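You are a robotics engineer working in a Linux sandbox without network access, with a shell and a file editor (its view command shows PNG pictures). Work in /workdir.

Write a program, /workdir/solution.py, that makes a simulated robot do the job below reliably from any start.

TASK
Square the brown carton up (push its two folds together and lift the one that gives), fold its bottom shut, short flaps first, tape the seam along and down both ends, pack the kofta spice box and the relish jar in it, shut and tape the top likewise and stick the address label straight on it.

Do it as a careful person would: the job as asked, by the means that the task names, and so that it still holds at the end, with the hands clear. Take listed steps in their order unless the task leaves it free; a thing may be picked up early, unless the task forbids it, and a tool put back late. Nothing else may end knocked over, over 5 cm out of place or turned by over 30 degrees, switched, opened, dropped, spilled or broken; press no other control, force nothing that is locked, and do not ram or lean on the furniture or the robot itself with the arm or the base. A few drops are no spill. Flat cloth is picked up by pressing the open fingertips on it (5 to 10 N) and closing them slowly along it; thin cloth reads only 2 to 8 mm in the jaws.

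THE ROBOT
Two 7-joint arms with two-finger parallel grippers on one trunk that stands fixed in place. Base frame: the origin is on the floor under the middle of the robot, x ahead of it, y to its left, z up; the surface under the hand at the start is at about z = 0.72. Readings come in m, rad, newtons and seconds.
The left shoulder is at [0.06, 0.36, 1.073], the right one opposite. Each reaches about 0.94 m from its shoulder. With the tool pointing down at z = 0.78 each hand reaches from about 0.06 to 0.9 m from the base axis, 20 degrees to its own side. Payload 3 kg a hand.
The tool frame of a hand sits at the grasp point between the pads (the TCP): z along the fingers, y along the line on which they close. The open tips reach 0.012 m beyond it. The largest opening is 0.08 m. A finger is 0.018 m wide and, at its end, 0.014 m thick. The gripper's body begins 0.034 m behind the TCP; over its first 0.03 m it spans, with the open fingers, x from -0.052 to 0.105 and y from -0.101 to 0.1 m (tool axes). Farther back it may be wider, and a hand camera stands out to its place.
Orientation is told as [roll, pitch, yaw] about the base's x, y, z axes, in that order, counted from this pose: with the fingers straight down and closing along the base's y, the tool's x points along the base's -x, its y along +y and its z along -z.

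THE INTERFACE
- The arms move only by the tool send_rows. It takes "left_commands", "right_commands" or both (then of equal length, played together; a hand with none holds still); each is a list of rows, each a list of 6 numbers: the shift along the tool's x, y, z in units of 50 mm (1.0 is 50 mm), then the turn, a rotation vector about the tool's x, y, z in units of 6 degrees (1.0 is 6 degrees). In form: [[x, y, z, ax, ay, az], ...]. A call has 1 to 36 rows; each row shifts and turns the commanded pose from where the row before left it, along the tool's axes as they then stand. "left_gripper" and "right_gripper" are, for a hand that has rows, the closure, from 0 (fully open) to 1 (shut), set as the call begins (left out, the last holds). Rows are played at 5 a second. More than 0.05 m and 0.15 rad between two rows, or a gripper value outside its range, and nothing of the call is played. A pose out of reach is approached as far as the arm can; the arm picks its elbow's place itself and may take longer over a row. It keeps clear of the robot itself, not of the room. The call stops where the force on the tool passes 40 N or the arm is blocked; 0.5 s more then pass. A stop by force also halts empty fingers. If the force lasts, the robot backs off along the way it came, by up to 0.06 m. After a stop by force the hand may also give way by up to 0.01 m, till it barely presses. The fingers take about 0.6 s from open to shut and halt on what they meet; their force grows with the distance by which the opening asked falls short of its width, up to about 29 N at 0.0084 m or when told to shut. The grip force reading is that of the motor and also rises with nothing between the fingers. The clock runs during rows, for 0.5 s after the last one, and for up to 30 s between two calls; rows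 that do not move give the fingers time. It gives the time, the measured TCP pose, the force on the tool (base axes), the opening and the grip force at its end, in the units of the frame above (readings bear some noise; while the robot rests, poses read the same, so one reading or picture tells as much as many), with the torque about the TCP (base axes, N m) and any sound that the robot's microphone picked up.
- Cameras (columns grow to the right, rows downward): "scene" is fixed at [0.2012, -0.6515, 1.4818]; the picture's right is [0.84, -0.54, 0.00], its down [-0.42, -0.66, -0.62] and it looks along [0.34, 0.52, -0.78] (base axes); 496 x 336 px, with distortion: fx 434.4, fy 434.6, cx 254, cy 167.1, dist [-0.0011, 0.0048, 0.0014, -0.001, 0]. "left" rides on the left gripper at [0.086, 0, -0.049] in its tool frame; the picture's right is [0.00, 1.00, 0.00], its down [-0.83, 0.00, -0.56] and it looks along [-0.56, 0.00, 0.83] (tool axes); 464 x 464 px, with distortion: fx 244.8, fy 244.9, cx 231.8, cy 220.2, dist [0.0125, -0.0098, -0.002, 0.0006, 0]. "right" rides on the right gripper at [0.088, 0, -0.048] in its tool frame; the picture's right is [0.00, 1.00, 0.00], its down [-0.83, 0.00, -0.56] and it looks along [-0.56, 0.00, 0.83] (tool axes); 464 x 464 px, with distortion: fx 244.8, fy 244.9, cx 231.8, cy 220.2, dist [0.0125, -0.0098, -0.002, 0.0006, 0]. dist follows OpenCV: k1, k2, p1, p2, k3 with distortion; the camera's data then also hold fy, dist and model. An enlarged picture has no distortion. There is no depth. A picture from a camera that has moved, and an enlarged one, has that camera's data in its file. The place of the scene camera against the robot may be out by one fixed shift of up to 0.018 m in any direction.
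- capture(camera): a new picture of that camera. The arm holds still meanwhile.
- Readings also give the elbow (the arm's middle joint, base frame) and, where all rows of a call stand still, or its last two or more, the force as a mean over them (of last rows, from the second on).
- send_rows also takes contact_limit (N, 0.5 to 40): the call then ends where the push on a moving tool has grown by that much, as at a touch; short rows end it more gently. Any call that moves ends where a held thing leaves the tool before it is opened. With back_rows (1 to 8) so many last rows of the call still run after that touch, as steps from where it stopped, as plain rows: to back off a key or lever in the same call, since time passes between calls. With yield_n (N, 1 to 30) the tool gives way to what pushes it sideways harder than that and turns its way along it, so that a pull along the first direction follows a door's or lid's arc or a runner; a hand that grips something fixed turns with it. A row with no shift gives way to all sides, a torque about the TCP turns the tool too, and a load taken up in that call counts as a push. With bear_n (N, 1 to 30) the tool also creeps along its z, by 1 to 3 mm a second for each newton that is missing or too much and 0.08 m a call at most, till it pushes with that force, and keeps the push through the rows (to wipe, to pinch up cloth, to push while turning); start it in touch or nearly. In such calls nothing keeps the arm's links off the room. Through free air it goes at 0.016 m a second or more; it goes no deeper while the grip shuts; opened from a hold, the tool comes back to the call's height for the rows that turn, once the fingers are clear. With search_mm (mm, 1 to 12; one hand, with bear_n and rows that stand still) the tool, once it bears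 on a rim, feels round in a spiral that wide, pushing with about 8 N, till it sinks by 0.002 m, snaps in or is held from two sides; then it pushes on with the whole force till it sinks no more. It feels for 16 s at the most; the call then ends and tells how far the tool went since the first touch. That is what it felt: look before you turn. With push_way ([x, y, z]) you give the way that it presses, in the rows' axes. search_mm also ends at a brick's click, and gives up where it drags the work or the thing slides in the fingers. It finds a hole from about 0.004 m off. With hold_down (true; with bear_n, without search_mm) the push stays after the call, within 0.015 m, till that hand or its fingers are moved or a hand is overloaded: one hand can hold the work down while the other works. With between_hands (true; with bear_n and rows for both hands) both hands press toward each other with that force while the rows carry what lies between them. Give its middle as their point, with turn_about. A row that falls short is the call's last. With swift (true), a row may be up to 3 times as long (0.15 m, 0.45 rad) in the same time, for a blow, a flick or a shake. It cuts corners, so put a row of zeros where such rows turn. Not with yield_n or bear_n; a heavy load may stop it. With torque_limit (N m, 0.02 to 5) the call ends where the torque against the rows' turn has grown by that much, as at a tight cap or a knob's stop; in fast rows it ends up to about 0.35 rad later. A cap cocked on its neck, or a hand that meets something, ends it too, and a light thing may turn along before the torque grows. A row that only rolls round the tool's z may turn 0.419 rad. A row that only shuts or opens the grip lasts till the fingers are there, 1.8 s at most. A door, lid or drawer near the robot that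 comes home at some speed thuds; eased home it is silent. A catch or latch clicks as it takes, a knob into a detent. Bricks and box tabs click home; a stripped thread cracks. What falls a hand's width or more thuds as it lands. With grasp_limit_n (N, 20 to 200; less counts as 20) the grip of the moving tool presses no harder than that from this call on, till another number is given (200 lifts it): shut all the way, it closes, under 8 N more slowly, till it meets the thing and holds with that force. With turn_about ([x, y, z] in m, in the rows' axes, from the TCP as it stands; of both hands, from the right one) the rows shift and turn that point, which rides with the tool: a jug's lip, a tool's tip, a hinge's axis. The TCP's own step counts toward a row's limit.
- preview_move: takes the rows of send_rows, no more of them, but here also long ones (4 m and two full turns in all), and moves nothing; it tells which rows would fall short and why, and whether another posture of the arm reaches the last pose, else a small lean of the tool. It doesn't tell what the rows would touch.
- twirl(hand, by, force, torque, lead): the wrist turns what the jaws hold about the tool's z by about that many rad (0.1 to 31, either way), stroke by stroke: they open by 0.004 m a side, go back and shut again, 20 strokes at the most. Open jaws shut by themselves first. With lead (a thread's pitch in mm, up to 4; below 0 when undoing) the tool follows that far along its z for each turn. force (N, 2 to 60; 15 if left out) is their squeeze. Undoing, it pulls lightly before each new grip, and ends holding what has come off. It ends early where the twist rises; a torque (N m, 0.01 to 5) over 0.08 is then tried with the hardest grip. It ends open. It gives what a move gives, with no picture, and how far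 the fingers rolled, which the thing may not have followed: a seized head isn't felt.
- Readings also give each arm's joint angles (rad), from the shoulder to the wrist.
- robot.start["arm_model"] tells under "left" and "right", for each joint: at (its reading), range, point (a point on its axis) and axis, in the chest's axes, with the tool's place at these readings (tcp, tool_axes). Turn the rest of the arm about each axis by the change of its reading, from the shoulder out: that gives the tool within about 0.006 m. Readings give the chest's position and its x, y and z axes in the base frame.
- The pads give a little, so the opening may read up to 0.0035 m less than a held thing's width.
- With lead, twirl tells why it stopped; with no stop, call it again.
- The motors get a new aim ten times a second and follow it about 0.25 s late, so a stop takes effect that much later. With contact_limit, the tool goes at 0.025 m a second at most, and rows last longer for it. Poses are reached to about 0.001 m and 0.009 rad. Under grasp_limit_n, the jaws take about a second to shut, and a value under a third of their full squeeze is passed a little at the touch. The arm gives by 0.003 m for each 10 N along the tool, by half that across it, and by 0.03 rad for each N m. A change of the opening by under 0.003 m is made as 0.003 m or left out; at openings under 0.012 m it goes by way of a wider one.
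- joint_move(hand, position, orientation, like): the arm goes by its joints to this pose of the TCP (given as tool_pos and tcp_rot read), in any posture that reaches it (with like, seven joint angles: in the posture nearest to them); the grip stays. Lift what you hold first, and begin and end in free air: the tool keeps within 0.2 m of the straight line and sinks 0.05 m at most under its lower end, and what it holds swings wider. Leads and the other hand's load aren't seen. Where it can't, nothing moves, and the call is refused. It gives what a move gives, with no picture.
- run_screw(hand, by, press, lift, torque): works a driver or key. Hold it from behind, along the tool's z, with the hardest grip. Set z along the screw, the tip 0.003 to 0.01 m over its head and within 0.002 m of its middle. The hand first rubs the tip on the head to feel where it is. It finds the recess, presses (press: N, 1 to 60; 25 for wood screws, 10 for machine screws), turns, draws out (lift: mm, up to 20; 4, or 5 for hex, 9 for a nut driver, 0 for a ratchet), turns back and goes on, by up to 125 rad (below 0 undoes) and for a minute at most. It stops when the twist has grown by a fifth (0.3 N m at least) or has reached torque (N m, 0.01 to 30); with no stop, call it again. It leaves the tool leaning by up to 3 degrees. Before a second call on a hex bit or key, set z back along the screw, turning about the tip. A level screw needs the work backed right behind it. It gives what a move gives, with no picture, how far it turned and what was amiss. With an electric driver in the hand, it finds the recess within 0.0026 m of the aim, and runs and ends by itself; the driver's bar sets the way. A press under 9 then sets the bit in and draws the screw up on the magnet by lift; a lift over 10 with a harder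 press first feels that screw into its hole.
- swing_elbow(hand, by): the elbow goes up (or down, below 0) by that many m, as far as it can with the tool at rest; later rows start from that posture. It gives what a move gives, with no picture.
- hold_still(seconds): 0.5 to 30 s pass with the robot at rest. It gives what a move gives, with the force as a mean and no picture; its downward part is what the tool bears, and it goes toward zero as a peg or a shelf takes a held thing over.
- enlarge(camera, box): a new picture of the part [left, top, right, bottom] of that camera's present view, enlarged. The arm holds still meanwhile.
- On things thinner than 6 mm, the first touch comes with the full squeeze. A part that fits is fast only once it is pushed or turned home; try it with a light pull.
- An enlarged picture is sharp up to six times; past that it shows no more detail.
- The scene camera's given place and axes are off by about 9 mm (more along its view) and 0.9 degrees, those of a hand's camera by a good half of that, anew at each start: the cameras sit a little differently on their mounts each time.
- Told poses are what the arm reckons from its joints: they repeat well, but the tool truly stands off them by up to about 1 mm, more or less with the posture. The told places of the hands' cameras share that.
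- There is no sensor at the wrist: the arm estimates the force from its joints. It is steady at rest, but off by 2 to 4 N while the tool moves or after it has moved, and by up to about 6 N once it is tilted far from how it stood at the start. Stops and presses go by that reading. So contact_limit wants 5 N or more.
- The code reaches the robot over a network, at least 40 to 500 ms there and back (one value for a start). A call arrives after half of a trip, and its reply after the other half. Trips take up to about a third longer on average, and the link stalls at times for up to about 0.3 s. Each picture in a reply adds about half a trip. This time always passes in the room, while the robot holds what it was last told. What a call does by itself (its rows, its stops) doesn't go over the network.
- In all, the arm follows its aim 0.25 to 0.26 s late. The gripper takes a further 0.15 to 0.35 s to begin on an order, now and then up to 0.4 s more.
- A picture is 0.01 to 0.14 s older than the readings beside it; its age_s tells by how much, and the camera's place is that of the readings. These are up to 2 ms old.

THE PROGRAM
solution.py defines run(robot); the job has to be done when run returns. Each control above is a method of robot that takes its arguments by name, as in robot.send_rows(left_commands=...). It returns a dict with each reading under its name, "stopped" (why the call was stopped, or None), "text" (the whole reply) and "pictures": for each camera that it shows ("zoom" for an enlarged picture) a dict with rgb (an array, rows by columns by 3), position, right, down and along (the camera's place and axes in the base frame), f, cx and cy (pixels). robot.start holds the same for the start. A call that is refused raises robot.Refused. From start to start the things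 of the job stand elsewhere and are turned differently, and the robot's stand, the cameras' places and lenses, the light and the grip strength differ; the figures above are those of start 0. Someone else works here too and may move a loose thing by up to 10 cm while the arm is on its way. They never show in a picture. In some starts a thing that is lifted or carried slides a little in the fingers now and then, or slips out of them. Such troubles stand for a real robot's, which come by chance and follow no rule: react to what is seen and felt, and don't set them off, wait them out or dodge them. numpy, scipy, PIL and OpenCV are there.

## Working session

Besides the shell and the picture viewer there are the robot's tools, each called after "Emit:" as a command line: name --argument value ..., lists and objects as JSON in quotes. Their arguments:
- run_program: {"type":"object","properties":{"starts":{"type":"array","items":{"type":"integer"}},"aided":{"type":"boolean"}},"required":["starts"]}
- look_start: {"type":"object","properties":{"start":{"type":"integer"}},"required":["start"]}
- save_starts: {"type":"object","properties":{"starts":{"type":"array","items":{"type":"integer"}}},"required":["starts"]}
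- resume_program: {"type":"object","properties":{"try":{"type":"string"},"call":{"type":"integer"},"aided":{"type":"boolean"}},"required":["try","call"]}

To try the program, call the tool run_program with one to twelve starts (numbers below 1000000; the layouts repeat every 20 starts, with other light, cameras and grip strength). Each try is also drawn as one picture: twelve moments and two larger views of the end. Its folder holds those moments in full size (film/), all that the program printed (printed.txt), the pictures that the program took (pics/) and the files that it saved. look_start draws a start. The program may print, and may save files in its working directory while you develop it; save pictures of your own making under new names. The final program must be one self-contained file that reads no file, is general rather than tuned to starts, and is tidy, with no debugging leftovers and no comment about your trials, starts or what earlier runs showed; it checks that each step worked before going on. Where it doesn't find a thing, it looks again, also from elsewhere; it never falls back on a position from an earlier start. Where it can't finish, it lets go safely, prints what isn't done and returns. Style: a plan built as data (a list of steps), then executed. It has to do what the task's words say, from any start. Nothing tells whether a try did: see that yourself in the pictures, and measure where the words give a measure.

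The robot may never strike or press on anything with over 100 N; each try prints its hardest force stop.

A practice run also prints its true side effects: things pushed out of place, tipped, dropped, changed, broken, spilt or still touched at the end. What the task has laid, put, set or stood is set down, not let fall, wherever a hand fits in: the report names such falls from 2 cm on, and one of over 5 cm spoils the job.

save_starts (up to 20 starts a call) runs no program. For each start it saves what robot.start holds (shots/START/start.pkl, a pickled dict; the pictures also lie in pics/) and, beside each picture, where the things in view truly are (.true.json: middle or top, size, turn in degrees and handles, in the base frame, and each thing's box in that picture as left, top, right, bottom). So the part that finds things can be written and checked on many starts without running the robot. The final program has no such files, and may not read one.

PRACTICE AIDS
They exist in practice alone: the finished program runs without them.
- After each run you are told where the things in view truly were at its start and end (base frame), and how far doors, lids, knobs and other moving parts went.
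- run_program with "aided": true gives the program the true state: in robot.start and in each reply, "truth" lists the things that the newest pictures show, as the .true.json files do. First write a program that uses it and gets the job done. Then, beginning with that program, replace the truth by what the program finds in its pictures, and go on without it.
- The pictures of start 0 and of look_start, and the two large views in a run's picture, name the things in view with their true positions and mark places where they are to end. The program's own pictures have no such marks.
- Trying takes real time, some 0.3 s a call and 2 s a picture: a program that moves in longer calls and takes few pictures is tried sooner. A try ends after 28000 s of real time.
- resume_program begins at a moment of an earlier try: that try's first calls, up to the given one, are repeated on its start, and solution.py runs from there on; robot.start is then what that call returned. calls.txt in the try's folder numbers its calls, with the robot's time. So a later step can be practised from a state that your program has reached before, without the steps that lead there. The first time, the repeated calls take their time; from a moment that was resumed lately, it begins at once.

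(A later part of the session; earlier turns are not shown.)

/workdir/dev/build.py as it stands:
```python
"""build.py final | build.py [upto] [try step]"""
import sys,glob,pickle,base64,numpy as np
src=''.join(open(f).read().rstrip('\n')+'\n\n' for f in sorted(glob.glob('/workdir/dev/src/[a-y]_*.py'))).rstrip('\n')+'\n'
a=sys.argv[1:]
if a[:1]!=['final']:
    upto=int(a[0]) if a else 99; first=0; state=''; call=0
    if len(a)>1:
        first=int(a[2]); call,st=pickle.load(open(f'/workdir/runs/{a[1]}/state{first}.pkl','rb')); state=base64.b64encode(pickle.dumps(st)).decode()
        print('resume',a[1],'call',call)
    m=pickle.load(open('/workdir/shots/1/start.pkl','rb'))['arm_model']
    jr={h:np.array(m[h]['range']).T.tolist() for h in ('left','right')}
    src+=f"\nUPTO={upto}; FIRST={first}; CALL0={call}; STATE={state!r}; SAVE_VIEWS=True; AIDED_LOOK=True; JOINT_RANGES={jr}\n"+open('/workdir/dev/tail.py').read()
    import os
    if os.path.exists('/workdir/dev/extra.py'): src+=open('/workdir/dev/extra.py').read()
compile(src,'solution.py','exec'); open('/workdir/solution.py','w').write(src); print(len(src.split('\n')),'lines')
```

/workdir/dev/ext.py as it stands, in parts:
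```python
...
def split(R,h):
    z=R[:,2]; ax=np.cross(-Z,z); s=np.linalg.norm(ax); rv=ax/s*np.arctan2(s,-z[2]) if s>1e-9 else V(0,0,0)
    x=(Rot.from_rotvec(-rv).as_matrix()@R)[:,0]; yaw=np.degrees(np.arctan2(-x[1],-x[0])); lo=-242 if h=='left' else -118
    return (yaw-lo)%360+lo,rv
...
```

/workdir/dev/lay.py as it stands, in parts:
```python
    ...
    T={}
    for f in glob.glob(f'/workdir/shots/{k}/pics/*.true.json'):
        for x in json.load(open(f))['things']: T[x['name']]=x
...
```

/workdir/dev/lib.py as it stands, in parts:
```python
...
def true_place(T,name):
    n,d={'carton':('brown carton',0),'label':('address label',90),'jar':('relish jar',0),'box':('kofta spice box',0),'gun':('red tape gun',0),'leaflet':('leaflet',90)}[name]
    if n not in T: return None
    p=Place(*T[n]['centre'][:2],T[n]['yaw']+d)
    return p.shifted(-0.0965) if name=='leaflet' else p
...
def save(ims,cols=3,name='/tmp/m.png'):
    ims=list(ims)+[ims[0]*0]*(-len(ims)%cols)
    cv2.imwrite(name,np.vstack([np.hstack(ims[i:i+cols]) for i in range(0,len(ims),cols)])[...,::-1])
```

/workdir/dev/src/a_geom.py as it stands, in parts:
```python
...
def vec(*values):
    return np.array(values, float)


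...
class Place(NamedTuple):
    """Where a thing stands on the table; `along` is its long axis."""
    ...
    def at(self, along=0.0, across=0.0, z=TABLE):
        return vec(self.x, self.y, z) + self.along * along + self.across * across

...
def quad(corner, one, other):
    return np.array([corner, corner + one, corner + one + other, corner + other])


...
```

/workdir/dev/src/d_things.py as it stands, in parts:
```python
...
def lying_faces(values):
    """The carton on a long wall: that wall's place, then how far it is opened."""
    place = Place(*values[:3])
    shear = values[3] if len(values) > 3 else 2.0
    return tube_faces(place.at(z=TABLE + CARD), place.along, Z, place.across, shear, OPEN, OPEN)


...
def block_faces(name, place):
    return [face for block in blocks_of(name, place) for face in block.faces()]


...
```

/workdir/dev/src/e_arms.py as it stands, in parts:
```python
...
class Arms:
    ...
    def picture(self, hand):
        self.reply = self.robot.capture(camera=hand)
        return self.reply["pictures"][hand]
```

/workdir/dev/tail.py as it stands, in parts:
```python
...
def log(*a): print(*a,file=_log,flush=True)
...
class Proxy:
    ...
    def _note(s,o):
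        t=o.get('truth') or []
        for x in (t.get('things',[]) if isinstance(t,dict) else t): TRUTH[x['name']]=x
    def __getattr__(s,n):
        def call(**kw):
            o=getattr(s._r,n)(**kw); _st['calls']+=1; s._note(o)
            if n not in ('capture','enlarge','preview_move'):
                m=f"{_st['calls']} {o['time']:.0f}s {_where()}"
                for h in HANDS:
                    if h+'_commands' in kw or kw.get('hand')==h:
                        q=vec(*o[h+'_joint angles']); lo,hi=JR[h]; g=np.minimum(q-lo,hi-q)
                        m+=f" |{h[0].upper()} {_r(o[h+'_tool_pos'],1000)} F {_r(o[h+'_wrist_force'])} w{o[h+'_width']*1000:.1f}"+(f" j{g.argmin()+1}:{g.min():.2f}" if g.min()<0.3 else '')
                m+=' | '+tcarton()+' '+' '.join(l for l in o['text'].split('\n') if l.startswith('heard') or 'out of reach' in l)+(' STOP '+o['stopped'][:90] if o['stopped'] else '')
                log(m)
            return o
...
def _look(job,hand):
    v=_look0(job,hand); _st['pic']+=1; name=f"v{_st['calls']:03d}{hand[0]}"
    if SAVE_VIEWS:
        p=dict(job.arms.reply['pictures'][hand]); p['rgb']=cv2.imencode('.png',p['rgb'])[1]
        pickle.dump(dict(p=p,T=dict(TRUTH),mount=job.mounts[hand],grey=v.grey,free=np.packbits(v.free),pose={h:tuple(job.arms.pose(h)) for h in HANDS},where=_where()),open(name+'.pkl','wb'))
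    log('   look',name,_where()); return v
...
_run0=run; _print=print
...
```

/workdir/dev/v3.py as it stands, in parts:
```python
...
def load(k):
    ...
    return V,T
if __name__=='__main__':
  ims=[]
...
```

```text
truly, at the end (base frame, m): brown carton middle [0.551, -0.242, 0.722], turned -95.0 degrees; kofta spice box middle [0.523, 0.051, 0.74], turned -19.0 degrees; brown carton inside top [0.506, -0.238, 0.798], turned -95.0 degrees; relish jar middle [0.74, -0.098, 0.752], turned -22.0 degrees; address label middle [0.738, 0.025, 0.795], turned -68.0 degrees; brown carton back bottom flap middle [0.45, -0.384, 0.731], turned to 0.0 degrees (shut 90.0, open 0.0); brown carton back wall middle [0.538, -0.391, 0.731], turned to 178.0 degrees (shut 90.0, open 0.0); brown carton right bottom flap middle [0.451, -0.419, 0.724], turned to -0.0 degrees (shut 90.0, open 0.0); brown carton right wall middle [0.535, -0.426, 0.724], turned to 2.0 degrees (shut 90.0, open 0.0); brown carton back top flap middle [0.627, -0.398, 0.731], turned to 0.0 degrees (shut 90.0, open 0.0); brown carton front bottom flap middle [0.462, -0.234, 0.722], turned to 0.0 degrees (shut 90.0, open 0.0); brown carton left bottom flap middle [0.469, -0.199, 0.728], turned to 0.0 degrees (shut 90.0, open 0.0); brown carton left wall middle [0.553, -0.207, 0.728], turned to 2.0 degrees (shut 90.0, open 0.0)
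truly, parts that move: brown carton back wall turns from 90 (shut) to 0 (open) degrees: 178 at the start, 178 to 178 on the way, 178 at the end; brown carton back bottom flap turns from 90 (shut) to 0 (open) degrees: 0 at the start, 0 to 0 on the way, 0 at the end; brown carton right wall turns from 90 (shut) to 0 (open) degrees: 2 at the start, 2 to 2 on the way, 2 at the end; brown carton back top flap turns from 90 (shut) to 0 (open) degrees: 0 at the start, 0 to 0 on the way, 0 at the end; brown carton left wall turns from 90 (shut) to 0 (open) degrees: 2 at the start, 2 to 2 on the way, 2 at the end; brown carton front bottom flap turns from 90 (shut) to 0 (open) degrees: 0 at the start, 0 to 0 on the way, 0 at the end; brown carton right bottom flap turns from 90 (shut) to 0 (open) degrees: -0 at the start, -0 to -0 on the way, -0 at the end; brown carton left bottom flap turns from 90 (shut) to 0 (open) degrees: 0 at the start, 0 to 0 on the way, 0 at the end
Traceback (most recent call last):
  File "solution.py", line 884, in run
    _run0(Proxy(robot))
    ~~~~~^^^^^^^^^^^^^^
  File "solution.py", line 785, in run
    perform(job, step)
    ~~~~~~~^^^^^^^^^^^
  File "solution.py", line 876, in _perform
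    try: _perform0(job,step._replace(action=action))
         ~~~~~~~~~^^^^^^^^^^^^^^^^^^^^^^^^^^^^^^^^^^
  File "solution.py", line 775, in perform
    return step.action(job, *step.arguments)
           ~~~~~~~~~~~^^^^^^^^^^^^^^^^^^^^^^
  File "solution.py", line 871, in action
    try: return step.action(job,*a)
                ~~~~~~~~~~~^^^^^^^^
  File "solution.py", line 744, in survey
    views = {hand: [job.look(hand)] for hand in HANDS}
                    ~~~~~~~~^^^^^^
  File "solution.py", line 832, in _look
    v=_look0(job,hand); _st['pic']+=1; name=f"v{_st['calls']:03d}{hand[0]}"
  File "solution.py", line 708, in look
    view.hide(hand_blocks(self.arms.pose(each), self.arms.width(each), whole=each != hand))
                          ~~~~~~~~~~~~~~^^^^^^
  File "solution.py", line 625, in pose
    R = Rotation.from_euler("xyz", self.reply[hand + "_tcp_rot"]).as_matrix() @ FINGERS_DOWN
                                   ~~~~~~~~~~^^^^^^^^^^^^^^^^^^^
KeyError: 'left_tcp_rot'

start 13: the program crashed; ended at 4 s after 3 calls; force stops 0; side effects: none; picture: runs/067_start13/film.png
truly, at the start (base frame, m): brown carton middle [0.494, -0.071, 0.722], turned -65.0 degrees; kofta spice box middle [0.466, 0.274, 0.74], turned -163.0 degrees; brown carton inside top [0.454, -0.09, 0.798], turned -65.0 degrees; relish jar middle [0.373, 0.12, 0.752], turned -113.0 degrees; address label middle [0.587, 0.148, 0.795], turned -69.0 degrees; brown carton back top flap middle [0.638, -0.169, 0.731], turned to 0.0 degrees (shut 90.0, open 0.0); brown carton back wall middle [0.558, -0.207, 0.731], turned to 178.0 degrees (shut 90.0, open 0.0); leaflet middle [0.845, -0.209, 0.853], turned -88.0 degrees; label feeder middle [0.611, 0.158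, 0.757], turned -69.0 degrees; brown carton back bottom flap middle [0.477, -0.244, 0.731], turned to 0.0 degrees (shut 90.0, open 0.0); brown carton front top flap middle [0.575, -0.033, 0.722], turned to 0.0 degrees (shut 90.0, open 0.0); brown carton left top flap middle [0.556, -0.003, 0.728], turned to 0.0 degrees (shut 90.0, open 0.0); brown carton left wall middle [0.48, -0.039, 0.728], turned to 2.0 degrees (shut 90.0, open 0.0); red tape gun middle [0.542, -0.51, 0.749], turned 13.0 degrees; brown carton front bottom flap middle [0.414, -0.109, 0.722], turned to 0.0 degrees (shut 90.0, open 0.0); brown carton left bottom flap middle [0.403, -0.075, 0.728], turned to 0.0 degrees (shut 90.0, open 0.0)
truly, at the end (base frame, m): brown carton middle [0.494, -0.071, 0.722], turned -65.0 degrees; kofta spice box middle [0.466, 0.274, 0.74], turned -163.0 degrees; brown carton inside top [0.454, -0.09, 0.798], turned -65.0 degrees; relish jar middle [0.373, 0.12, 0.752], turned -113.0 degrees; address label middle [0.587, 0.148, 0.795], turned -69.0 degrees; label feeder middle [0.611, 0.158, 0.757], turned -69.0 degrees; red tape gun middle [0.542, -0.51, 0.749], turned 13.0 degrees; brown carton left top flap middle [0.556, -0.003, 0.728], turned to 0.0 degrees (shut 90.0, open 0.0); brown carton back bottom flap middle [0.477, -0.244, 0.731], turned to 0.0 degrees (shut 90.0, open 0.0); brown carton left wall middle [0.48, -0.039, 0.728], turned to 2.0 degrees (shut 90.0, open 0.0); brown carton front top flap middle [0.575, -0.033, 0.722], turned to 0.0 degrees (shut 90.0, open 0.0); brown carton back wall middle [0.558, -0.207, 0.731], turned to 178.0 degrees (shut 90.0, open 0.0)
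truly, parts that move: brown carton back top flap turns from 90 (shut) to 0 (open) degrees: 0 at the start, 0 to 0 on the way, 0 at the end; brown carton back wall turns from 90 (shut) to 0 (open) degrees: 178 at the start, 178 to 178 on the way, 178 at the end; brown carton back bottom flap turns from 90 (shut) to 0 (open) degrees: 0 at the start, 0 to 0 on the way, 0 at the end; brown carton front top flap turns from 90 (shut) to 0 (open) degrees: 0 at the start, 0 to 0 on the way, 0 at the end; brown carton left top flap turns from 90 (shut) to 0 (open) degrees: 0 at the start, 0 to 0 on the way, 0 at the end; brown carton left wall turns from 90 (shut) to 0 (open) degrees: 2 at the start, 2 to 2 on the way, 2 at the end; brown carton front bottom flap turns from 90 (shut) to 0 (open) degrees: 0 at the start, 0 to 0 on the way, 0 at the end; brown carton left bottom flap turns from 90 (shut) to 0 (open) degrees: 0 at the start, 0 to 0 on the way, 0 at the end
Traceback (most recent call last):
  File "solution.py", line 884, in run
    _run0(Proxy(robot))
    ~~~~~^^^^^^^^^^^^^^
  File "solution.py", line 785, in run
    perform(job, step)
    ~~~~~~~^^^^^^^^^^^
  File "solution.py", line 876, in _perform
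    try: _perform0(job,step._replace(action=action))
         ~~~~~~~~~^^^^^^^^^^^^^^^^^^^^^^^^^^^^^^^^^^
  File "solution.py", line 775, in perform
    return step.action(job, *step.arguments)
           ~~~~~~~~~~~^^^^^^^^^^^^^^^^^^^^^^
  File "solution.py", line 871, in action
    try: return step.action(job,*a)
                ~~~~~~~~~~~^^^^^^^^
  File "solution.py", line 744, in survey
    views = {hand: [job.look(hand)] for hand in HANDS}
                    ~~~~~~~~^^^^^^
  File "solution.py", line 832, in _look
    v=_look0(job,hand); _st['pic']+=1; name=f"v{_st['calls']:03d}{hand[0]}"
  File "solution.py", line 708, in look
    view.hide(hand_blocks(self.arms.pose(each), self.arms.width(each), whole=each != hand))
                          ~~~~~~~~~~~~~~^^^^^^
  File "solution.py", line 625, in pose
    R = Rotation.from_euler("xyz", self.reply[hand + "_tcp_rot"]).as_matrix() @ FINGERS_DOWN
                                   ~~~~~~~~~~^^^^^^^^^^^^^^^^^^^
KeyError: 'left_tcp_rot'

start 14: the program crashed; ended at 3 s after 3 calls; force stops 0; side effects: none; picture: runs/067_start14/film.png
truly, at the start (base frame, m): brown carton middle [0.612, -0.225, 0.722], turned -87.0 degrees; kofta spice box middle [0.494, 0.128, 0.74], turned -80.0 degrees; brown carton inside top [0.568, -0.227, 0.798], turned -87.0 degrees; relish jar middle [0.45, -0.075, 0.752], turned 142.0 degrees; address label middle [0.708, 0.02, 0.795], turned -109.0 degrees; brown carton back bottom flap middle [0.531, -0.379, 0.731], turned to 0.0 degrees (shut 90.0, open 0.0); brown carton back wall middle [0.62, -0.374, 0.731], turned to 178.0 degrees (shut 90.0, open 0.0); brown carton right bottom flap middle [0.537, -0.414, 0.724], turned to -0.0 degrees (shut 90.0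, open 0.0); brown carton right wall middle [0.622, -0.41, 0.724], turned to 2.0 degrees (shut 90.0, open 0.0); brown carton back top flap middle [0.709, -0.37, 0.731], turned to 0.0 degrees (shut 90.0, open 0.0); brown carton front bottom flap middle [0.524, -0.229, 0.722], turned to 0.0 degrees (shut 90.0, open 0.0); brown carton left bottom flap middle [0.526, -0.194, 0.728], turned to 0.0 degrees (shut 90.0, open 0.0); brown carton left wall middle [0.61, -0.19, 0.728], turned to 2.0 degrees (shut 90.0, open 0.0); leaflet middle [0.869, -0.417, 0.853], turned -89.0 degrees; brown carton front top flap middle [0.701, -0.22, 0.722], turned to 0.0 degrees (shut 90.0, open 0.0); brown carton left top flap middle [0.695, -0.185, 0.728], turned to 0.0 degrees (shut 90.0, open 0.0)
truly, at the end (base frame, m): brown carton middle [0.612, -0.225, 0.722], turned -87.0 degrees; kofta spice box middle [0.494, 0.128, 0.74], turned -80.0 degrees; brown carton inside top [0.568, -0.227, 0.798], turned -87.0 degrees; relish jar middle [0.45, -0.075, 0.752], turned 142.0 degrees; address label middle [0.708, 0.02, 0.795], turned -109.0 degrees; brown carton back bottom flap middle [0.531, -0.379, 0.731], turned to 0.0 degrees (shut 90.0, open 0.0); brown carton right bottom flap middle [0.537, -0.414, 0.724], turned to -0.0 degrees (shut 90.0, open 0.0); brown carton back wall middle [0.62, -0.374, 0.731], turned to 178.0 degrees (shut 90.0, open 0.0); brown carton right wall middle [0.622, -0.41, 0.724], turned to 2.0 degrees (shut 90.0, open 0.0); brown carton front bottom flap middle [0.524, -0.229, 0.722], turned to 0.0 degrees (shut 90.0, open 0.0)
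truly, parts that move: brown carton back bottom flap turns from 90 (shut) to 0 (open) degrees: 0 at the start, 0 to 0 on the way, 0 at the end; brown carton back wall turns from 90 (shut) to 0 (open) degrees: 178 at the start, 178 to 178 on the way, 178 at the end; brown carton right bottom flap turns from 90 (shut) to 0 (open) degrees: -0 at the start, -0 to -0 on the way, -0 at the end; brown carton right wall turns from 90 (shut) to 0 (open) degrees: 2 at the start, 2 to 2 on the way, 2 at the end; brown carton back top flap turns from 90 (shut) to 0 (open) degrees: 0 at the start, 0 to 0 on the way, 0 at the end; brown carton front bottom flap turns from 90 (shut) to 0 (open) degrees: 0 at the start, 0 to 0 on the way, 0 at the end; brown carton left bottom flap turns from 90 (shut) to 0 (open) degrees: 0 at the start, 0 to 0 on the way, 0 at the end; brown carton left wall turns from 90 (shut) to 0 (open) degrees: 2 at the start, 2 to 2 on the way, 2 at the end
Traceback (most recent call last):
  File "solution.py", line 884, in run
    _run0(Proxy(robot))
    ~~~~~^^^^^^^^^^^^^^
  File "solution.py", line 785, in run
    perform(job, step)
    ~~~~~~~^^^^^^^^^^^
  File "solution.py", line 876, in _perform
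    try: _perform0(job,step._replace(action=action))
         ~~~~~~~~~^^^^^^^^^^^^^^^^^^^^^^^^^^^^^^^^^^
  File "solution.py", line 775, in perform
    return step.action(job, *step.arguments)
           ~~~~~~~~~~~^^^^^^^^^^^^^^^^^^^^^^
  File "solution.py", line 871, in action
    try: return step.action(job,*a)
                ~~~~~~~~~~~^^^^^^^^
  File "solution.py", line 744, in survey
    views = {hand: [job.look(hand)] for hand in HANDS}
                    ~~~~~~~~^^^^^^
  File "solution.py", line 832, in _look
    v=_look0(job,hand); _st['pic']+=1; name=f"v{_st['calls']:03d}{hand[0]}"
  File "solution.py", line 708, in look
    view.hide(hand_blocks(self.arms.pose(each), self.arms.width(each), whole=each != hand))
                          ~~~~~~~~~~~~~~^^^^^^
  File "solution.py", line 625, in pose
    R = Rotation.from_euler("xyz", self.reply[hand + "_tcp_rot"]).as_matrix() @ FINGERS_DOWN
                                   ~~~~~~~~~~^^^^^^^^^^^^^^^^^^^
KeyError: 'left_tcp_rot'

start 15: the program crashed; ended at 3 s after 3 calls; force stops 0; side effects: none; picture: runs/067_start15/film.png
truly, at the start (base frame, m): brown carton middle [0.576, -0.168, 0.722], turned -93.0 degrees; kofta spice box middle [0.606, 0.058, 0.74], turned -25.0 degrees; brown carton inside top [0.531, -0.166, 0.798], turned -93.0 degrees; relish jar middle [0.47, -0.024, 0.752], turned -12.0 degrees; address label middle [0.758, 0.026, 0.795], turned -94.0 degrees; brown carton back wall middle [0.568, -0.318, 0.731], turned to 178.0 degrees (shut 90.0, open 0.0); brown carton back bottom flap middle [0.479, -0.313, 0.731], turned to 0.0 degrees (shut 90.0, open 0.0); brown carton back top flap middle [0.656, -0.323, 0.731], turned to 0.0 degrees (shut 90.0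, open 0.0); brown carton front bottom flap middle [0.487, -0.163, 0.722], turned to 0.0 degrees (shut 90.0, open 0.0); brown carton left wall middle [0.578, -0.133, 0.728], turned to 2.0 degrees (shut 90.0, open 0.0); brown carton front top flap middle [0.664, -0.173, 0.722], turned to 0.0 degrees (shut 90.0, open 0.0); brown carton left bottom flap middle [0.493, -0.129, 0.728], turned to 0.0 degrees (shut 90.0, open 0.0); brown carton left top flap middle [0.662, -0.138, 0.728], turned to 0.0 degrees (shut 90.0, open 0.0); label feeder middle [0.784, 0.024, 0.757], turned -94.0 degrees; red tape gun middle [0.656, -0.683, 0.749], turned 28.0 degrees; leaflet middle [0.961, -0.272, 0.853], turned -87.0 degrees
truly, at the end (base frame, m): brown carton middle [0.576, -0.168, 0.722], turned -93.0 degrees; kofta spice box middle [0.606, 0.058, 0.74], turned -25.0 degrees; brown carton inside top [0.531, -0.166, 0.798], turned -93.0 degrees; relish jar middle [0.47, -0.024, 0.752], turned -12.0 degrees; address label middle [0.758, 0.026, 0.795], turned -94.0 degrees; brown carton back bottom flap middle [0.479, -0.313, 0.731], turned to 0.0 degrees (shut 90.0, open 0.0); brown carton back wall middle [0.568, -0.318, 0.731], turned to 178.0 degrees (shut 90.0, open 0.0); brown carton back top flap middle [0.656, -0.323, 0.731], turned to 0.0 degrees (shut 90.0, open 0.0)
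truly, parts that move: brown carton back wall turns from 90 (shut) to 0 (open) degrees: 178 at the start, 178 to 178 on the way, 178 at the end; brown carton back bottom flap turns from 90 (shut) to 0 (open) degrees: 0 at the start, 0 to 0 on the way, 0 at the end; brown carton back top flap turns from 90 (shut) to 0 (open) degrees: 0 at the start, 0 to 0 on the way, 0 at the end; brown carton front bottom flap turns from 90 (shut) to 0 (open) degrees: 0 at the start, 0 to 0 on the way, 0 at the end; brown carton left wall turns from 90 (shut) to 0 (open) degrees: 2 at the start, 2 to 2 on the way, 2 at the end; brown carton front top flap turns from 90 (shut) to 0 (open) degrees: 0 at the start, 0 to 0 on the way, 0 at the end; brown carton left bottom flap turns from 90 (shut) to 0 (open) degrees: 0 at the start, 0 to 0 on the way, 0 at the end; brown carton left top flap turns from 90 (shut) to 0 (open) degrees: 0 at the start, 0 to 0 on the way, 0 at the end
Traceback (most recent call last):
  File "solution.py", line 884, in run
    _run0(Proxy(robot))
    ~~~~~^^^^^^^^^^^^^^
  File "solution.py", line 785, in run
    perform(job, step)
    ~~~~~~~^^^^^^^^^^^
  File "solution.py", line 876, in _perform
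    try: _perform0(job,step._replace(action=action))
         ~~~~~~~~~^^^^^^^^^^^^^^^^^^^^^^^^^^^^^^^^^^
  File "solution.py", line 775, in perform
    return step.action(job, *step.arguments)
           ~~~~~~~~~~~^^^^^^^^^^^^^^^^^^^^^^
  File "solution.py", line 871, in action
    try: return step.action(job,*a)
                ~~~~~~~~~~~^^^^^^^^
  File "solution.py", line 744, in survey
    views = {hand: [job.look(hand)] for hand in HANDS}
                    ~~~~~~~~^^^^^^
  File "solution.py", line 832, in _look
    v=_look0(job,hand); _st['pic']+=1; name=f"v{_st['calls']:03d}{hand[0]}"
  File "solution.py", line 708, in look
    view.hide(hand_blocks(self.arms.pose(each), self.arms.width(each), whole=each != hand))
                          ~~~~~~~~~~~~~~^^^^^^
  File "solution.py", line 625, in pose
    R = Rotation.from_euler("xyz", self.reply[hand + "_tcp_rot"]).as_matrix() @ FINGERS_DOWN
                                   ~~~~~~~~~~^^^^^^^^^^^^^^^^^^^
KeyError: 'left_tcp_rot'

start 16: the program crashed; ended at 4 s after 3 calls; force stops 0; side effects: none; picture: runs/067_start16/film.png
truly, at the start (base frame, m): brown carton middle [0.588, -0.107, 0.722], turned -78.0 degrees; kofta spice box middle [0.59, 0.289, 0.74], turned -69.0 degrees; brown carton inside top [0.544, -0.116, 0.798], turned -78.0 degrees; relish jar middle [0.594, 0.116, 0.752], turned -63.0 degrees; address label middle [0.805, 0.134, 0.795], turned -84.0 degrees; brown carton back wall middle [0.618, -0.254, 0.731], turned to 178.0 degrees (shut 90.0, open 0.0); brown carton back top flap middle [0.705, -0.236, 0.731], turned to 0.0 degrees (shut 90.0, open 0.0); brown carton back bottom flap middle [0.531, -0.272, 0.731], turned to 0.0 degrees (shut 90.0,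 open 0.0); brown carton left wall middle [0.581, -0.073, 0.728], turned to 2.0 degrees (shut 90.0, open 0.0); brown carton front top flap middle [0.675, -0.09, 0.722], turned to 0.0 degrees (shut 90.0, open 0.0); brown carton left top flap middle [0.664, -0.056, 0.728], turned to 0.0 degrees (shut 90.0, open 0.0); brown carton front bottom flap middle [0.501, -0.125, 0.722], turned to 0.0 degrees (shut 90.0, open 0.0); brown carton left bottom flap middle [0.497, -0.09, 0.728], turned to 0.0 degrees (shut 90.0, open 0.0); label feeder middle [0.831, 0.137, 0.757], turned -84.0 degrees; red tape gun middle [0.703, -0.489, 0.749], turned 34.0 degrees
truly, at the end (base frame, m): brown carton middle [0.588, -0.107, 0.722], turned -78.0 degrees; kofta spice box middle [0.59, 0.289, 0.74], turned -69.0 degrees; brown carton inside top [0.544, -0.116, 0.798], turned -78.0 degrees; relish jar middle [0.594, 0.116, 0.752], turned -63.0 degrees; address label middle [0.805, 0.134, 0.795], turned -84.0 degrees; brown carton back bottom flap middle [0.531, -0.272, 0.731], turned to 0.0 degrees (shut 90.0, open 0.0); brown carton back wall middle [0.618, -0.254, 0.731], turned to 178.0 degrees (shut 90.0, open 0.0)
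truly, parts that move: brown carton back wall turns from 90 (shut) to 0 (open) degrees: 178 at the start, 178 to 178 on the way, 178 at the end; brown carton back top flap turns from 90 (shut) to 0 (open) degrees: 0 at the start, 0 to 0 on the way, 0 at the end; brown carton back bottom flap turns from 90 (shut) to 0 (open) degrees: 0 at the start, 0 to 0 on the way, 0 at the end; brown carton left wall turns from 90 (shut) to 0 (open) degrees: 2 at the start, 2 to 2 on the way, 2 at the end; brown carton front top flap turns from 90 (shut) to 0 (open) degrees: 0 at the start, 0 to 0 on the way, 0 at the end; brown carton left top flap turns from 90 (shut) to 0 (open) degrees: 0 at the start, 0 to 0 on the way, 0 at the end; brown carton front bottom flap turns from 90 (shut) to 0 (open) degrees: 0 at the start, 0 to 0 on the way, 0 at the end; brown carton left bottom flap turns from 90 (shut) to 0 (open) degrees: 0 at the start, 0 to 0 on the way, 0 at the end
Traceback (most recent call last):
  File "solution.py", line 884, in run
    _run0(Proxy(robot))
    ~~~~~^^^^^^^^^^^^^^
  File "solution.py", line 785, in run
    perform(job, step)
    ~~~~~~~^^^^^^^^^^^
  File "solution.py", line 876, in _perform
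    try: _perform0(job,step._replace(action=action))
         ~~~~~~~~~^^^^^^^^^^^^^^^^^^^^^^^^^^^^^^^^^^
  File "solution.py", line 775, in perform
    return step.action(job, *step.arguments)
           ~~~~~~~~~~~^^^^^^^^^^^^^^^^^^^^^^
  File "solution.py", line 871, in action
    try: return step.action(job,*a)
                ~~~~~~~~~~~^^^^^^^^
  File "solution.py", line 744, in survey
    views = {hand: [job.look(hand)] for hand in HANDS}
                    ~~~~~~~~^^^^^^
  File "solution.py", line 832, in _look
    v=_look0(job,hand); _st['pic']+=1; name=f"v{_st['calls']:03d}{hand[0]}"
  File "solution.py", line 708, in look
    view.hide(hand_blocks(self.arms.pose(each), self.arms.width(each), whole=each != hand))
                          ~~~~~~~~~~~~~~^^^^^^
  File "solution.py", line 625, in pose
    R = Rotation.from_euler("xyz", self.reply[hand + "_tcp_rot"]).as_matrix() @ FINGERS_DOWN
                                   ~~~~~~~~~~^^^^^^^^^^^^^^^^^^^
KeyError: 'left_tcp_rot'

start 17: the program crashed; ended at 3 s after 3 calls; force stops 0; side effects: none; picture: runs/067_start17/film.png
truly, at the start (base frame, m): brown carton middle [0.514, -0.128, 0.722], turned -87.0 degrees; kofta spice box middle [0.6, 0.199, 0.74], turned -64.0 degrees; brown carton inside top [0.469, -0.13, 0.798], turned -87.0 degrees; relish jar middle [0.393, 0.045, 0.752], turned -58.0 degrees; address label middle [0.594, 0.065, 0.795], turned -88.0 degrees; brown carton back bottom flap middle [0.432, -0.282, 0.731], turned to 0.0 degrees (shut 90.0, open 0.0); brown carton back wall middle [0.521, -0.277, 0.731], turned to 178.0 degrees (shut 90.0, open 0.0); brown carton back top flap middle [0.61, -0.273, 0.731], turned to 0.0 degrees (shut 90.0, open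 0.0); brown carton front bottom flap middle [0.425, -0.132, 0.722], turned to 0.0 degrees (shut 90.0, open 0.0); brown carton left bottom flap middle [0.428, -0.097, 0.728], turned to 0.0 degrees (shut 90.0, open 0.0); brown carton left wall middle [0.512, -0.093, 0.728], turned to 2.0 degrees (shut 90.0, open 0.0); brown carton front top flap middle [0.603, -0.123, 0.722], turned to 0.0 degrees (shut 90.0, open 0.0); red tape gun middle [0.491, -0.5, 0.749], turned 10.0 degrees; brown carton left top flap middle [0.597, -0.089, 0.728], turned to 0.0 degrees (shut 90.0, open 0.0); label feeder middle [0.62, 0.066, 0.757], turned -88.0 degrees; leaflet middle [0.8, -0.184, 0.853], turned -88.0 degrees
truly, at the end (base frame, m): brown carton middle [0.514, -0.128, 0.722], turned -87.0 degrees; kofta spice box middle [0.6, 0.199, 0.74], turned -64.0 degrees; brown carton inside top [0.469, -0.13, 0.798], turned -87.0 degrees; relish jar middle [0.393, 0.045, 0.752], turned -58.0 degrees; address label middle [0.594, 0.065, 0.795], turned -88.0 degrees; red tape gun middle [0.491, -0.5, 0.749], turned 10.0 degrees; label feeder middle [0.62, 0.066, 0.757], turned -88.0 degrees; brown carton back wall middle [0.521, -0.277, 0.731], turned to 178.0 degrees (shut 90.0, open 0.0); brown carton back bottom flap middle [0.432, -0.282, 0.731], turned to 0.0 degrees (shut 90.0, open 0.0); brown carton back top flap middle [0.61, -0.273, 0.731], turned to 0.0 degrees (shut 90.0, open 0.0)
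truly, parts that move: brown carton back bottom flap turns from 90 (shut) to 0 (open) degrees: 0 at the start, 0 to 0 on the way, 0 at the end; brown carton back wall turns from 90 (shut) to 0 (open) degrees: 178 at the start, 178 to 178 on the way, 178 at the end; brown carton back top flap turns from 90 (shut) to 0 (open) degrees: 0 at the start, 0 to 0 on the way, 0 at the end; brown carton front bottom flap turns from 90 (shut) to 0 (open) degrees: 0 at the start, 0 to 0 on the way, 0 at the end; brown carton left bottom flap turns from 90 (shut) to 0 (open) degrees: 0 at the start, 0 to 0 on the way, 0 at the end; brown carton left wall turns from 90 (shut) to 0 (open) degrees: 2 at the start, 2 to 2 on the way, 2 at the end; brown carton front top flap turns from 90 (shut) to 0 (open) degrees: 0 at the start, 0 to 0 on the way, 0 at the end; brown carton left top flap turns from 90 (shut) to 0 (open) degrees: 0 at the start, 0 to 0 on the way, 0 at the end
Traceback (most recent call last):
  File "solution.py", line 884, in run
    _run0(Proxy(robot))
    ~~~~~^^^^^^^^^^^^^^
  File "solution.py", line 785, in run
    perform(job, step)
    ~~~~~~~^^^^^^^^^^^
  File "solution.py", line 876, in _perform
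    try: _perform0(job,step._replace(action=action))
         ~~~~~~~~~^^^^^^^^^^^^^^^^^^^^^^^^^^^^^^^^^^
  File "solution.py", line 775, in perform
    return step.action(job, *step.arguments)
           ~~~~~~~~~~~^^^^^^^^^^^^^^^^^^^^^^
  File "solution.py", line 871, in action
    try: return step.action(job,*a)
                ~~~~~~~~~~~^^^^^^^^
  File "solution.py", line 744, in survey
    views = {hand: [job.look(hand)] for hand in HANDS}
                    ~~~~~~~~^^^^^^
  File "solution.py", line 832, in _look
    v=_look0(job,hand); _st['pic']+=1; name=f"v{_st['calls']:03d}{hand[0]}"
  File "solution.py", line 708, in look
    view.hide(hand_blocks(self.arms.pose(each), self.arms.width(each), whole=each != hand))
                          ~~~~~~~~~~~~~~^^^^^^
  File "solution.py", line 625, in pose
    R = Rotation.from_euler("xyz", self.reply[hand + "_tcp_rot"]).as_matrix() @ FINGERS_DOWN
                                   ~~~~~~~~~~^^^^^^^^^^^^^^^^^^^
KeyError: 'left_tcp_rot'

start 18: the program crashed; ended at 3 s after 3 calls; force stops 0; side effects: none; picture: runs/067_start18/film.png
truly, at the start (base frame, m): brown carton middle [0.717, -0.161, 0.722], turned -90.0 degrees; kofta spice box middle [0.486, 0.114, 0.74], turned 127.0 degrees; brown carton inside top [0.672, -0.16, 0.798], turned -90.0 degrees; relish jar middle [0.521, -0.003, 0.752], turned -79.0 degrees; address label middle [0.659, 0.116, 0.795], turned -70.0 degrees; brown carton back bottom flap middle [0.628, -0.31, 0.731], turned to 0.0 degrees (shut 90.0, open 0.0); brown carton front bottom flap middle [0.628, -0.16, 0.722], turned to 0.0 degrees (shut 90.0, open 0.0); brown carton left bottom flap middle [0.632, -0.125, 0.728], turned to 0.0 degrees (shut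 90.0, open 0.0); label feeder middle [0.683, 0.125, 0.757], turned -70.0 degrees; brown carton right bottom flap middle [0.631, -0.345, 0.724], turned to -0.0 degrees (shut 90.0, open 0.0); brown carton back wall middle [0.716, -0.31, 0.731], turned to 178.0 degrees (shut 90.0, open 0.0); brown carton left wall middle [0.717, -0.125, 0.728], turned to 2.0 degrees (shut 90.0, open 0.0); brown carton right wall middle [0.716, -0.346, 0.724], turned to 2.0 degrees (shut 90.0, open 0.0)
truly, at the end (base frame, m): brown carton middle [0.717, -0.161, 0.722], turned -90.0 degrees; kofta spice box middle [0.486, 0.114, 0.74], turned 127.0 degrees; brown carton inside top [0.672, -0.16, 0.798], turned -90.0 degrees; relish jar middle [0.521, -0.003, 0.752], turned -79.0 degrees; address label middle [0.659, 0.116, 0.795], turned -70.0 degrees; label feeder middle [0.683, 0.125, 0.757], turned -70.0 degrees; red tape gun middle [0.592, -0.575, 0.749], turned 35.0 degrees; brown carton back bottom flap middle [0.628, -0.31, 0.731], turned to 0.0 degrees (shut 90.0, open 0.0); brown carton right bottom flap middle [0.631, -0.345, 0.724], turned to -0.0 degrees (shut 90.0, open 0.0)
truly, parts that move: brown carton back bottom flap turns from 90 (shut) to 0 (open) degrees: 0 at the start, 0 to 0 on the way, 0 at the end; brown carton front bottom flap turns from 90 (shut) to 0 (open) degrees: 0 at the start, 0 to 0 on the way, 0 at the end; brown carton left bottom flap turns from 90 (shut) to 0 (open) degrees: 0 at the start, 0 to 0 on the way, 0 at the end; brown carton right bottom flap turns from 90 (shut) to 0 (open) degrees: -0 at the start, -0 to -0 on the way, -0 at the end; brown carton back wall turns from 90 (shut) to 0 (open) degrees: 178 at the start, 178 to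 178 on the way, 178 at the end; brown carton left wall turns from 90 (shut) to 0 (open) degrees: 2 at the start, 2 to 2 on the way, 2 at the end; brown carton right wall turns from 90 (shut) to 0 (open) degrees: 2 at the start, 2 to 2 on the way, 2 at the end
Traceback (most recent call last):
  File "solution.py", line 884, in run
    _run0(Proxy(robot))
    ~~~~~^^^^^^^^^^^^^^
  File "solution.py", line 785, in run
    perform(job, step)
    ~~~~~~~^^^^^^^^^^^
  File "solution.py", line 876, in _perform
    try: _perform0(job,step._replace(action=action))
         ~~~~~~~~~^^^^^^^^^^^^^^^^^^^^^^^^^^^^^^^^^^
  File "solution.py", line 775, in perform
    return step.action(job, *step.arguments)
           ~~~~~~~~~~~^^^^^^^^^^^^^^^^^^^^^^
  File "solution.py", line 871, in action
    try: return step.action(job,*a)
                ~~~~~~~~~~~^^^^^^^^
  File "solution.py", line 744, in survey
    views = {hand: [job.look(hand)] for hand in HANDS}
                    ~~~~~~~~^^^^^^
  File "solution.py", line 832, in _look
    v=_look0(job,hand); _st['pic']+=1; name=f"v{_st['calls']:03d}{hand[0]}"
  File "solution.py", line 708, in look
    view.hide(hand_blocks(self.arms.pose(each), self.arms.width(each), whole=each != hand))
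                          ~~~~~~~~~~~~~~^^^^^^
  File "solution.py", line 625, in pose
    R = Rotation.from_euler("xyz", self.reply[hand + "_tcp_rot"]).as_matrix() @ FINGERS_DOWN
                                   ~~~~~~~~~~^^^^^^^^^^^^^^^^^^^
KeyError: 'left_tcp_rot'

start 19: the program crashed; ended at 3 s after 3 calls; force stops 0; side effects: none; picture: runs/067_start19/film.png
truly, at the start (base frame, m): brown carton middle [0.569, -0.23, 0.722], turned -103.0 degrees; kofta spice box middle [0.466, 0.147, 0.74], turned -28.0 degrees; brown carton inside top [0.526, -0.22, 0.798], turned -103.0 degrees; relish jar middle [0.437, -0.008, 0.752], turned -149.0 degrees; address label middle [0.642, 0.093, 0.795], turned -83.0 degrees; brown carton back wall middle [0.535, -0.376, 0.731], turned to 178.0 degrees (shut 90.0, open 0.0); brown carton back bottom flap middle [0.449, -0.356, 0.731], turned to 0.0 degrees (shut 90.0, open 0.0); brown carton right wall middle [0.527, -0.411, 0.724], turned to 2.0 degrees (shut 90.0, open 0.0); brown carton right bottom flap middle [0.445, -0.391, 0.724], turned to -0.0 degrees (shut 90.0, open 0.0); brown carton back top flap middle [0.622, -0.397, 0.731], turned to 0.0 degrees (shut 90.0, open 0.0); label feeder middle [0.668, 0.096, 0.757], turned -83.0 degrees; brown carton front bottom flap middle [0.483, -0.21, 0.722], turned to 0.0 degrees (shut 90.0, open 0.0); brown carton left wall middle [0.577, -0.196, 0.728], turned to 2.0 degrees (shut 90.0, open 0.0); brown carton left bottom flap middle [0.495, -0.177, 0.728], turned to 0.0 degrees (shut 90.0, open 0.0); brown carton front top flap middle [0.656, -0.251, 0.722], turned to 0.0 degrees (shut 90.0, open 0.0); brown carton left top flap middle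 [0.66, -0.215, 0.728], turned to 0.0 degrees (shut 90.0, open 0.0)
truly, at the end (base frame, m): brown carton middle [0.569, -0.23, 0.722], turned -103.0 degrees; kofta spice box middle [0.466, 0.147, 0.74], turned -28.0 degrees; brown carton inside top [0.526, -0.22, 0.798], turned -103.0 degrees; relish jar middle [0.437, -0.008, 0.752], turned -149.0 degrees; address label middle [0.642, 0.093, 0.795], turned -83.0 degrees; brown carton back wall middle [0.535, -0.376, 0.731], turned to 178.0 degrees (shut 90.0, open 0.0); brown carton back bottom flap middle [0.449, -0.356, 0.731], turned to 0.0 degrees (shut 90.0, open 0.0); brown carton right wall middle [0.527, -0.411, 0.724], turned to 2.0 degrees (shut 90.0, open 0.0); brown carton right bottom flap middle [0.445, -0.391, 0.724], turned to -0.0 degrees (shut 90.0, open 0.0); label feeder middle [0.668, 0.096, 0.757], turned -83.0 degrees; brown carton back top flap middle [0.622, -0.397, 0.731], turned to 0.0 degrees (shut 90.0, open 0.0); brown carton front bottom flap middle [0.483, -0.21, 0.722], turned to 0.0 degrees (shut 90.0, open 0.0)
truly, parts that move: brown carton back wall turns from 90 (shut) to 0 (open) degrees: 178 at the start, 178 to 178 on the way, 178 at the end; brown carton back bottom flap turns from 90 (shut) to 0 (open) degrees: 0 at the start, 0 to 0 on the way, 0 at the end; brown carton right wall turns from 90 (shut) to 0 (open) degrees: 2 at the start, 2 to 2 on the way, 2 at the end; brown carton right bottom flap turns from 90 (shut) to 0 (open) degrees: -0 at the start, -0 to -0 on the way, -0 at the end; brown carton back top flap turns from 90 (shut) to 0 (open) degrees: 0 at the start, 0 to 0 on the way, 0 at the end; brown carton front bottom flap turns from 90 (shut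) to 0 (open) degrees: 0 at the start, 0 to 0 on the way, 0 at the end; brown carton left wall turns from 90 (shut) to 0 (open) degrees: 2 at the start, 2 to 2 on the way, 2 at the end; brown carton left bottom flap turns from 90 (shut) to 0 (open) degrees: 0 at the start, 0 to 0 on the way, 0 at the end
Traceback (most recent call last):
  File "solution.py", line 884, in run
    _run0(Proxy(robot))
    ~~~~~^^^^^^^^^^^^^^
  File "solution.py", line 785, in run
    perform(job, step)
    ~~~~~~~^^^^^^^^^^^
  File "solution.py", line 876, in _perform
    try: _perform0(job,step._replace(action=action))
         ~~~~~~~~~^^^^^^^^^^^^^^^^^^^^^^^^^^^^^^^^^^
  File "solution.py", line 775, in perform
    return step.action(job, *step.arguments)
           ~~~~~~~~~~~^^^^^^^^^^^^^^^^^^^^^^
  File "solution.py", line 871, in action
    try: return step.action(job,*a)
                ~~~~~~~~~~~^^^^^^^^
  File "solution.py", line 744, in survey
    views = {hand: [job.look(hand)] for hand in HANDS}
                    ~~~~~~~~^^^^^^
  File "solution.py", line 832, in _look
    v=_look0(job,hand); _st['pic']+=1; name=f"v{_st['calls']:03d}{hand[0]}"
  File "solution.py", line 708, in look
    view.hide(hand_blocks(self.arms.pose(each), self.arms.width(each), whole=each != hand))
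                          ~~~~~~~~~~~~~~^^^^^^
  File "solution.py", line 625, in pose
    R = Rotation.from_euler("xyz", self.reply[hand + "_tcp_rot"]).as_matrix() @ FINGERS_DOWN
                                   ~~~~~~~~~~^^^^^^^^^^^^^^^^^^^
KeyError: 'left_tcp_rot'
```

```bash
cd /workdir/dev; python - <<'E'
s=open('src/e_arms.py').read()
s=s.replace('''        self.reply = self.robot.capture(camera=hand)
        return self.reply["pictures"][hand]''','''        return self.robot.capture(camera=hand)["pictures"][hand]''')
open('src/e_arms.py','w').write(s)
s=open('tail.py').read()
s=s.replace("s._note(o)\n            if n not in","s._note(o); _st['last']=o\n            if n not in").replace("job.arms.reply['pictures'][hand]","_st['last']['pictures'][hand]")
s=s.replace("    _run0(Proxy(robot))","    try: _run0(Proxy(robot))\n    except Exception as e: _print('CRASH',repr(e)[:150]); log(traceback.format_exc())")
open('tail.py','w').write(s)
E
python build.py
```

```text
885 lines
```

Emit:
run_program --starts '[18]' --aided true

```text
start 18: the program ran to its end; ended at 43 s after 18 calls; force stops 0; side effects: none; picture: runs/068_start18/film.png
truly, at the start (base frame, m): brown carton middle [0.717, -0.161, 0.722], turned -90.0 degrees; kofta spice box middle [0.486, 0.114, 0.74], turned 127.0 degrees; brown carton inside top [0.672, -0.16, 0.798], turned -90.0 degrees; relish jar middle [0.521, -0.003, 0.752], turned -79.0 degrees; address label middle [0.659, 0.116, 0.795], turned -70.0 degrees; brown carton back bottom flap middle [0.628, -0.31, 0.731], turned to 0.0 degrees (shut 90.0, open 0.0); brown carton front bottom flap middle [0.628, -0.16, 0.722], turned to 0.0 degrees (shut 90.0, open 0.0); brown carton left bottom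 flap middle [0.632, -0.125, 0.728], turned to 0.0 degrees (shut 90.0, open 0.0); label feeder middle [0.683, 0.125, 0.757], turned -70.0 degrees; brown carton right bottom flap middle [0.631, -0.345, 0.724], turned to -0.0 degrees (shut 90.0, open 0.0); brown carton back wall middle [0.716, -0.31, 0.731], turned to 178.0 degrees (shut 90.0, open 0.0); brown carton left wall middle [0.717, -0.125, 0.728], turned to 2.0 degrees (shut 90.0, open 0.0); brown carton right wall middle [0.716, -0.346, 0.724], turned to 2.0 degrees (shut 90.0, open 0.0)
truly, at the end (base frame, m): brown carton middle [0.717, -0.161, 0.722], turned -90.0 degrees; kofta spice box middle [0.486, 0.114, 0.74], turned 127.0 degrees; brown carton inside top [0.672, -0.16, 0.798], turned -90.0 degrees; relish jar middle [0.521, -0.003, 0.752], turned -79.0 degrees; address label middle [0.659, 0.116, 0.795], turned -70.0 degrees; red tape gun middle [0.592, -0.575, 0.749], turned 35.0 degrees; brown carton right bottom flap middle [0.631, -0.345, 0.724], turned to -0.0 degrees (shut 90.0, open 0.0); brown carton back bottom flap middle [0.628, -0.31, 0.731], turned to 0.0 degrees (shut 90.0, open 0.0); label feeder middle [0.683, 0.125, 0.757], turned -70.0 degrees
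truly, parts that move: brown carton back bottom flap turns from 90 (shut) to 0 (open) degrees: 0 at the start, 0 to 0 on the way, 0 at the end; brown carton front bottom flap turns from 90 (shut) to 0 (open) degrees: 0 at the start, 0 to 0 on the way, 0 at the end; brown carton left bottom flap turns from 90 (shut) to 0 (open) degrees: 0 at the start, 0 to 0 on the way, 0 at the end; brown carton right bottom flap turns from 90 (shut) to 0 (open) degrees: -0 at the start, -0 to -0 on the way, -0 at the end; brown carton back wall turns from 90 (shut) to 0 (open) degrees: 178 at the start, 178 to 178 on the way, 178 at the end; brown carton left wall turns from 90 (shut) to 0 (open) degrees: 2 at the start, 2 to 2 on the way, 2 at the end; brown carton right wall turns from 90 (shut) to 0 (open) degrees: 2 at the start, 2 to 2 on the way, 2 at the end; brown carton back top flap turns from 90 (shut) to 0 (open) degrees: 0 at the start, 0 to 0 on the way, 0 at the end
Stopped: end of the practice. Not done: end
```

```bash
cd /workdir; cut -c1-330 runs/068_start18/log.txt
```

```text
== 0 look over the table (call 0)
1 2s survey:742<action:870 |L 487 119 1127 F -0 -2 0 w80.1 |R 487 -401 1127 F -1 -0 0 w80.1 | c 717 -161 722 y-90 t0 w2 b 0 -0 0 0 t ? ? ? ? 
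   look v002l survey:743<action:870
   look v003r survey:743<action:870
4 6s survey:749<action:870 |R 612 -224 981 F -1 -1 -0 w80.1 | c 717 -161 722 y-90 t0 w2 b 0 -0 0 0 t 0 ? 0 0 
   look v005r survey:749<action:870
6 11s survey:749<action:870 |R 637 -281 1008 F -2 -1 0 w80.1 | c 717 -161 722 y-90 t0 w2 b 0 -0 0 0 t 0 ? 0 0 
   look v007r survey:749<action:870
8 16s survey:749<action:870 |R 664 -262 1002 F -1 -0 -0 w80.1 | c 717 -161 722 y-90 t0 w2 b 0 -0 0 0 t 0 ? 0 0 
   look v009r survey:749<action:870
10 20s survey:750<action:870 |R 448 -521 1080 F -1 1 -0 w80.1 | c 717 -161 722 y-90 t0 w2 b 0 -0 0 0 t 0 ? 0 0 
11 24s survey:749<action:870 |L 612 7 982 F -1 -0 1 w80.1 | c 717 -161 722 y-90 t0 w2 b 0 -0 0 0 t 0 ? 0 0 
   look v012l survey:749<action:870
13 29s survey:749<action:870 |L 637 63 1008 F -1 -1 0 w80.1 | c 717 -161 722 y-90 t0 w2 b 0 -0 0 0 t 0 ? 0 0 
   look v014l survey:749<action:870
15 33s survey:749<action:870 |L 664 45 1002 F -1 0 0 w80.1 | c 717 -161 722 y-90 t0 w2 b 0 -0 0 0 t 0 ? 0 0 
   look v016l survey:749<action:870
17 38s survey:750<action:870 |L 399 249 1079 F -2 -1 2 w80.1 | c 717 -161 722 y-90 t0 w2 b 0 -0 0 0 t 0 ? 0 0 
   cpu 7s  carton=(0.716,-0.160,-90)[-1,-1,-0] label=(0.657,0.115,20)[-2,-1,0] table=(0.402,0.394,0) gun=(0.591,-0.572,35)[1,3,-0] leaflet=(0.870,-0.176,2)[2,-1,0] jar=(0.521,-0.004,0)[-0,-1] box=(0.486,0.113,127)[-1,1,0] | c 717 -161 722 y-90 t0 w2 b 0 -0 0 0 t 0 ? 0 0
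== 1 end (call 18)
```

```bash
cd /workdir/dev; cat > lays.py <<'E'
from lib import *
import json,os
EDGE={0:(.354,.398),1:(.354,.394),2:(.302,.398),3:(.306,.446),4:(.302,.346),5:(.354,.498),6:(.402,.446),7:(.302,.346),8:(.302,.446),9:(.406,.394),18:(.402,.394)}
def layouts():
    L={}
    for k in range(20):
        T={}
        for f in glob.glob(f'/workdir/shots/{k}/pics/*.true.json'):
            for x in json.load(open(f))['things']: T[x['name']]=x
        if k<10: T.update(pickle.load(open(f'/workdir/runs/052_start{k}/L3.pkl','rb'))[1])
        P={n:true_place(T,n) for n in ('carton','label','gun','leaflet','jar','box')}
        if k in EDGE: P['table']=Place(*EDGE[k])
        for f in sorted(glob.glob('/workdir/runs/*_start*/state1.pkl')):
            if int(f.split('_start')[1].split('/')[0])%20==k:
                for n,v in pickle.load(open(f,'rb'))[1]['places'].items():
                    if P.get(n) is None: P[n]=Place(*v[1])
        if k==11 and not P['gun']: P['gun']=Place(.452,-.475,31)
        if k==6 and not P['leaflet']: P['leaflet']=Place(.83,-.25,0)
        P.setdefault('table',None)
        if P['table'] is None: P['table']=Place(round((P['carton'].x-.2)/.05)*.05+(.05 if k==11 else 0),.4)
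        if P['gun'] is None: P['gun']=Place(P['carton'].x,-.62,15)
        if P['leaflet'] is None: P['leaflet']=Place(P['carton'].x+.22,-.25,0)
        L[k]=P
    return L
S=290
def px(p): return np.rint(np.stack([(0.55-p[...,1])*S,(1.05-p[...,0])*S],-1)*16).astype(np.int32)
def paint(P,extra=()):
    im=np.full((int(.85*S),int(1.35*S),3),235,np.uint8); t=P['table']
    cv2.fillConvexPoly(im,px(quad(t.at(),t.along*.9,-t.across*1.4)),(190,190,190),shift=4)
    for f in lying_faces(P['carton']): cv2.fillConvexPoly(im,px(f),(190,150,100),shift=4)
    for n,c in (('leaflet',(255,255,255)),('label',(60,60,70)),('gun',(200,40,40)),('jar',(250,220,0)),('box',(230,140,0))):
        for f in block_faces(n,P[n]): cv2.fillConvexPoly(im,px(f),c,shift=4)
    for faces,c in extra:
        for f in faces: cv2.polylines(im,[px(f)],True,c,1,cv2.LINE_AA,4)
    for x,y in ((.5,0),(.5,-.2),(.5,-.4)): cv2.circle(im,tuple(int(v) for v in px(vec(x,y,0))//16),1,(0,0,255))
    im[0]=0; im[:,0]=0
    return im
if __name__=='__main__':
    ims=[]
    for k,P in layouts().items():
        im=paint(P); cv2.putText(im,str(k),(5,20),0,.6,(0,0,0)); ims.append(im)
    save(ims,5)
E
python lays.py
```

```text
(no output)
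```

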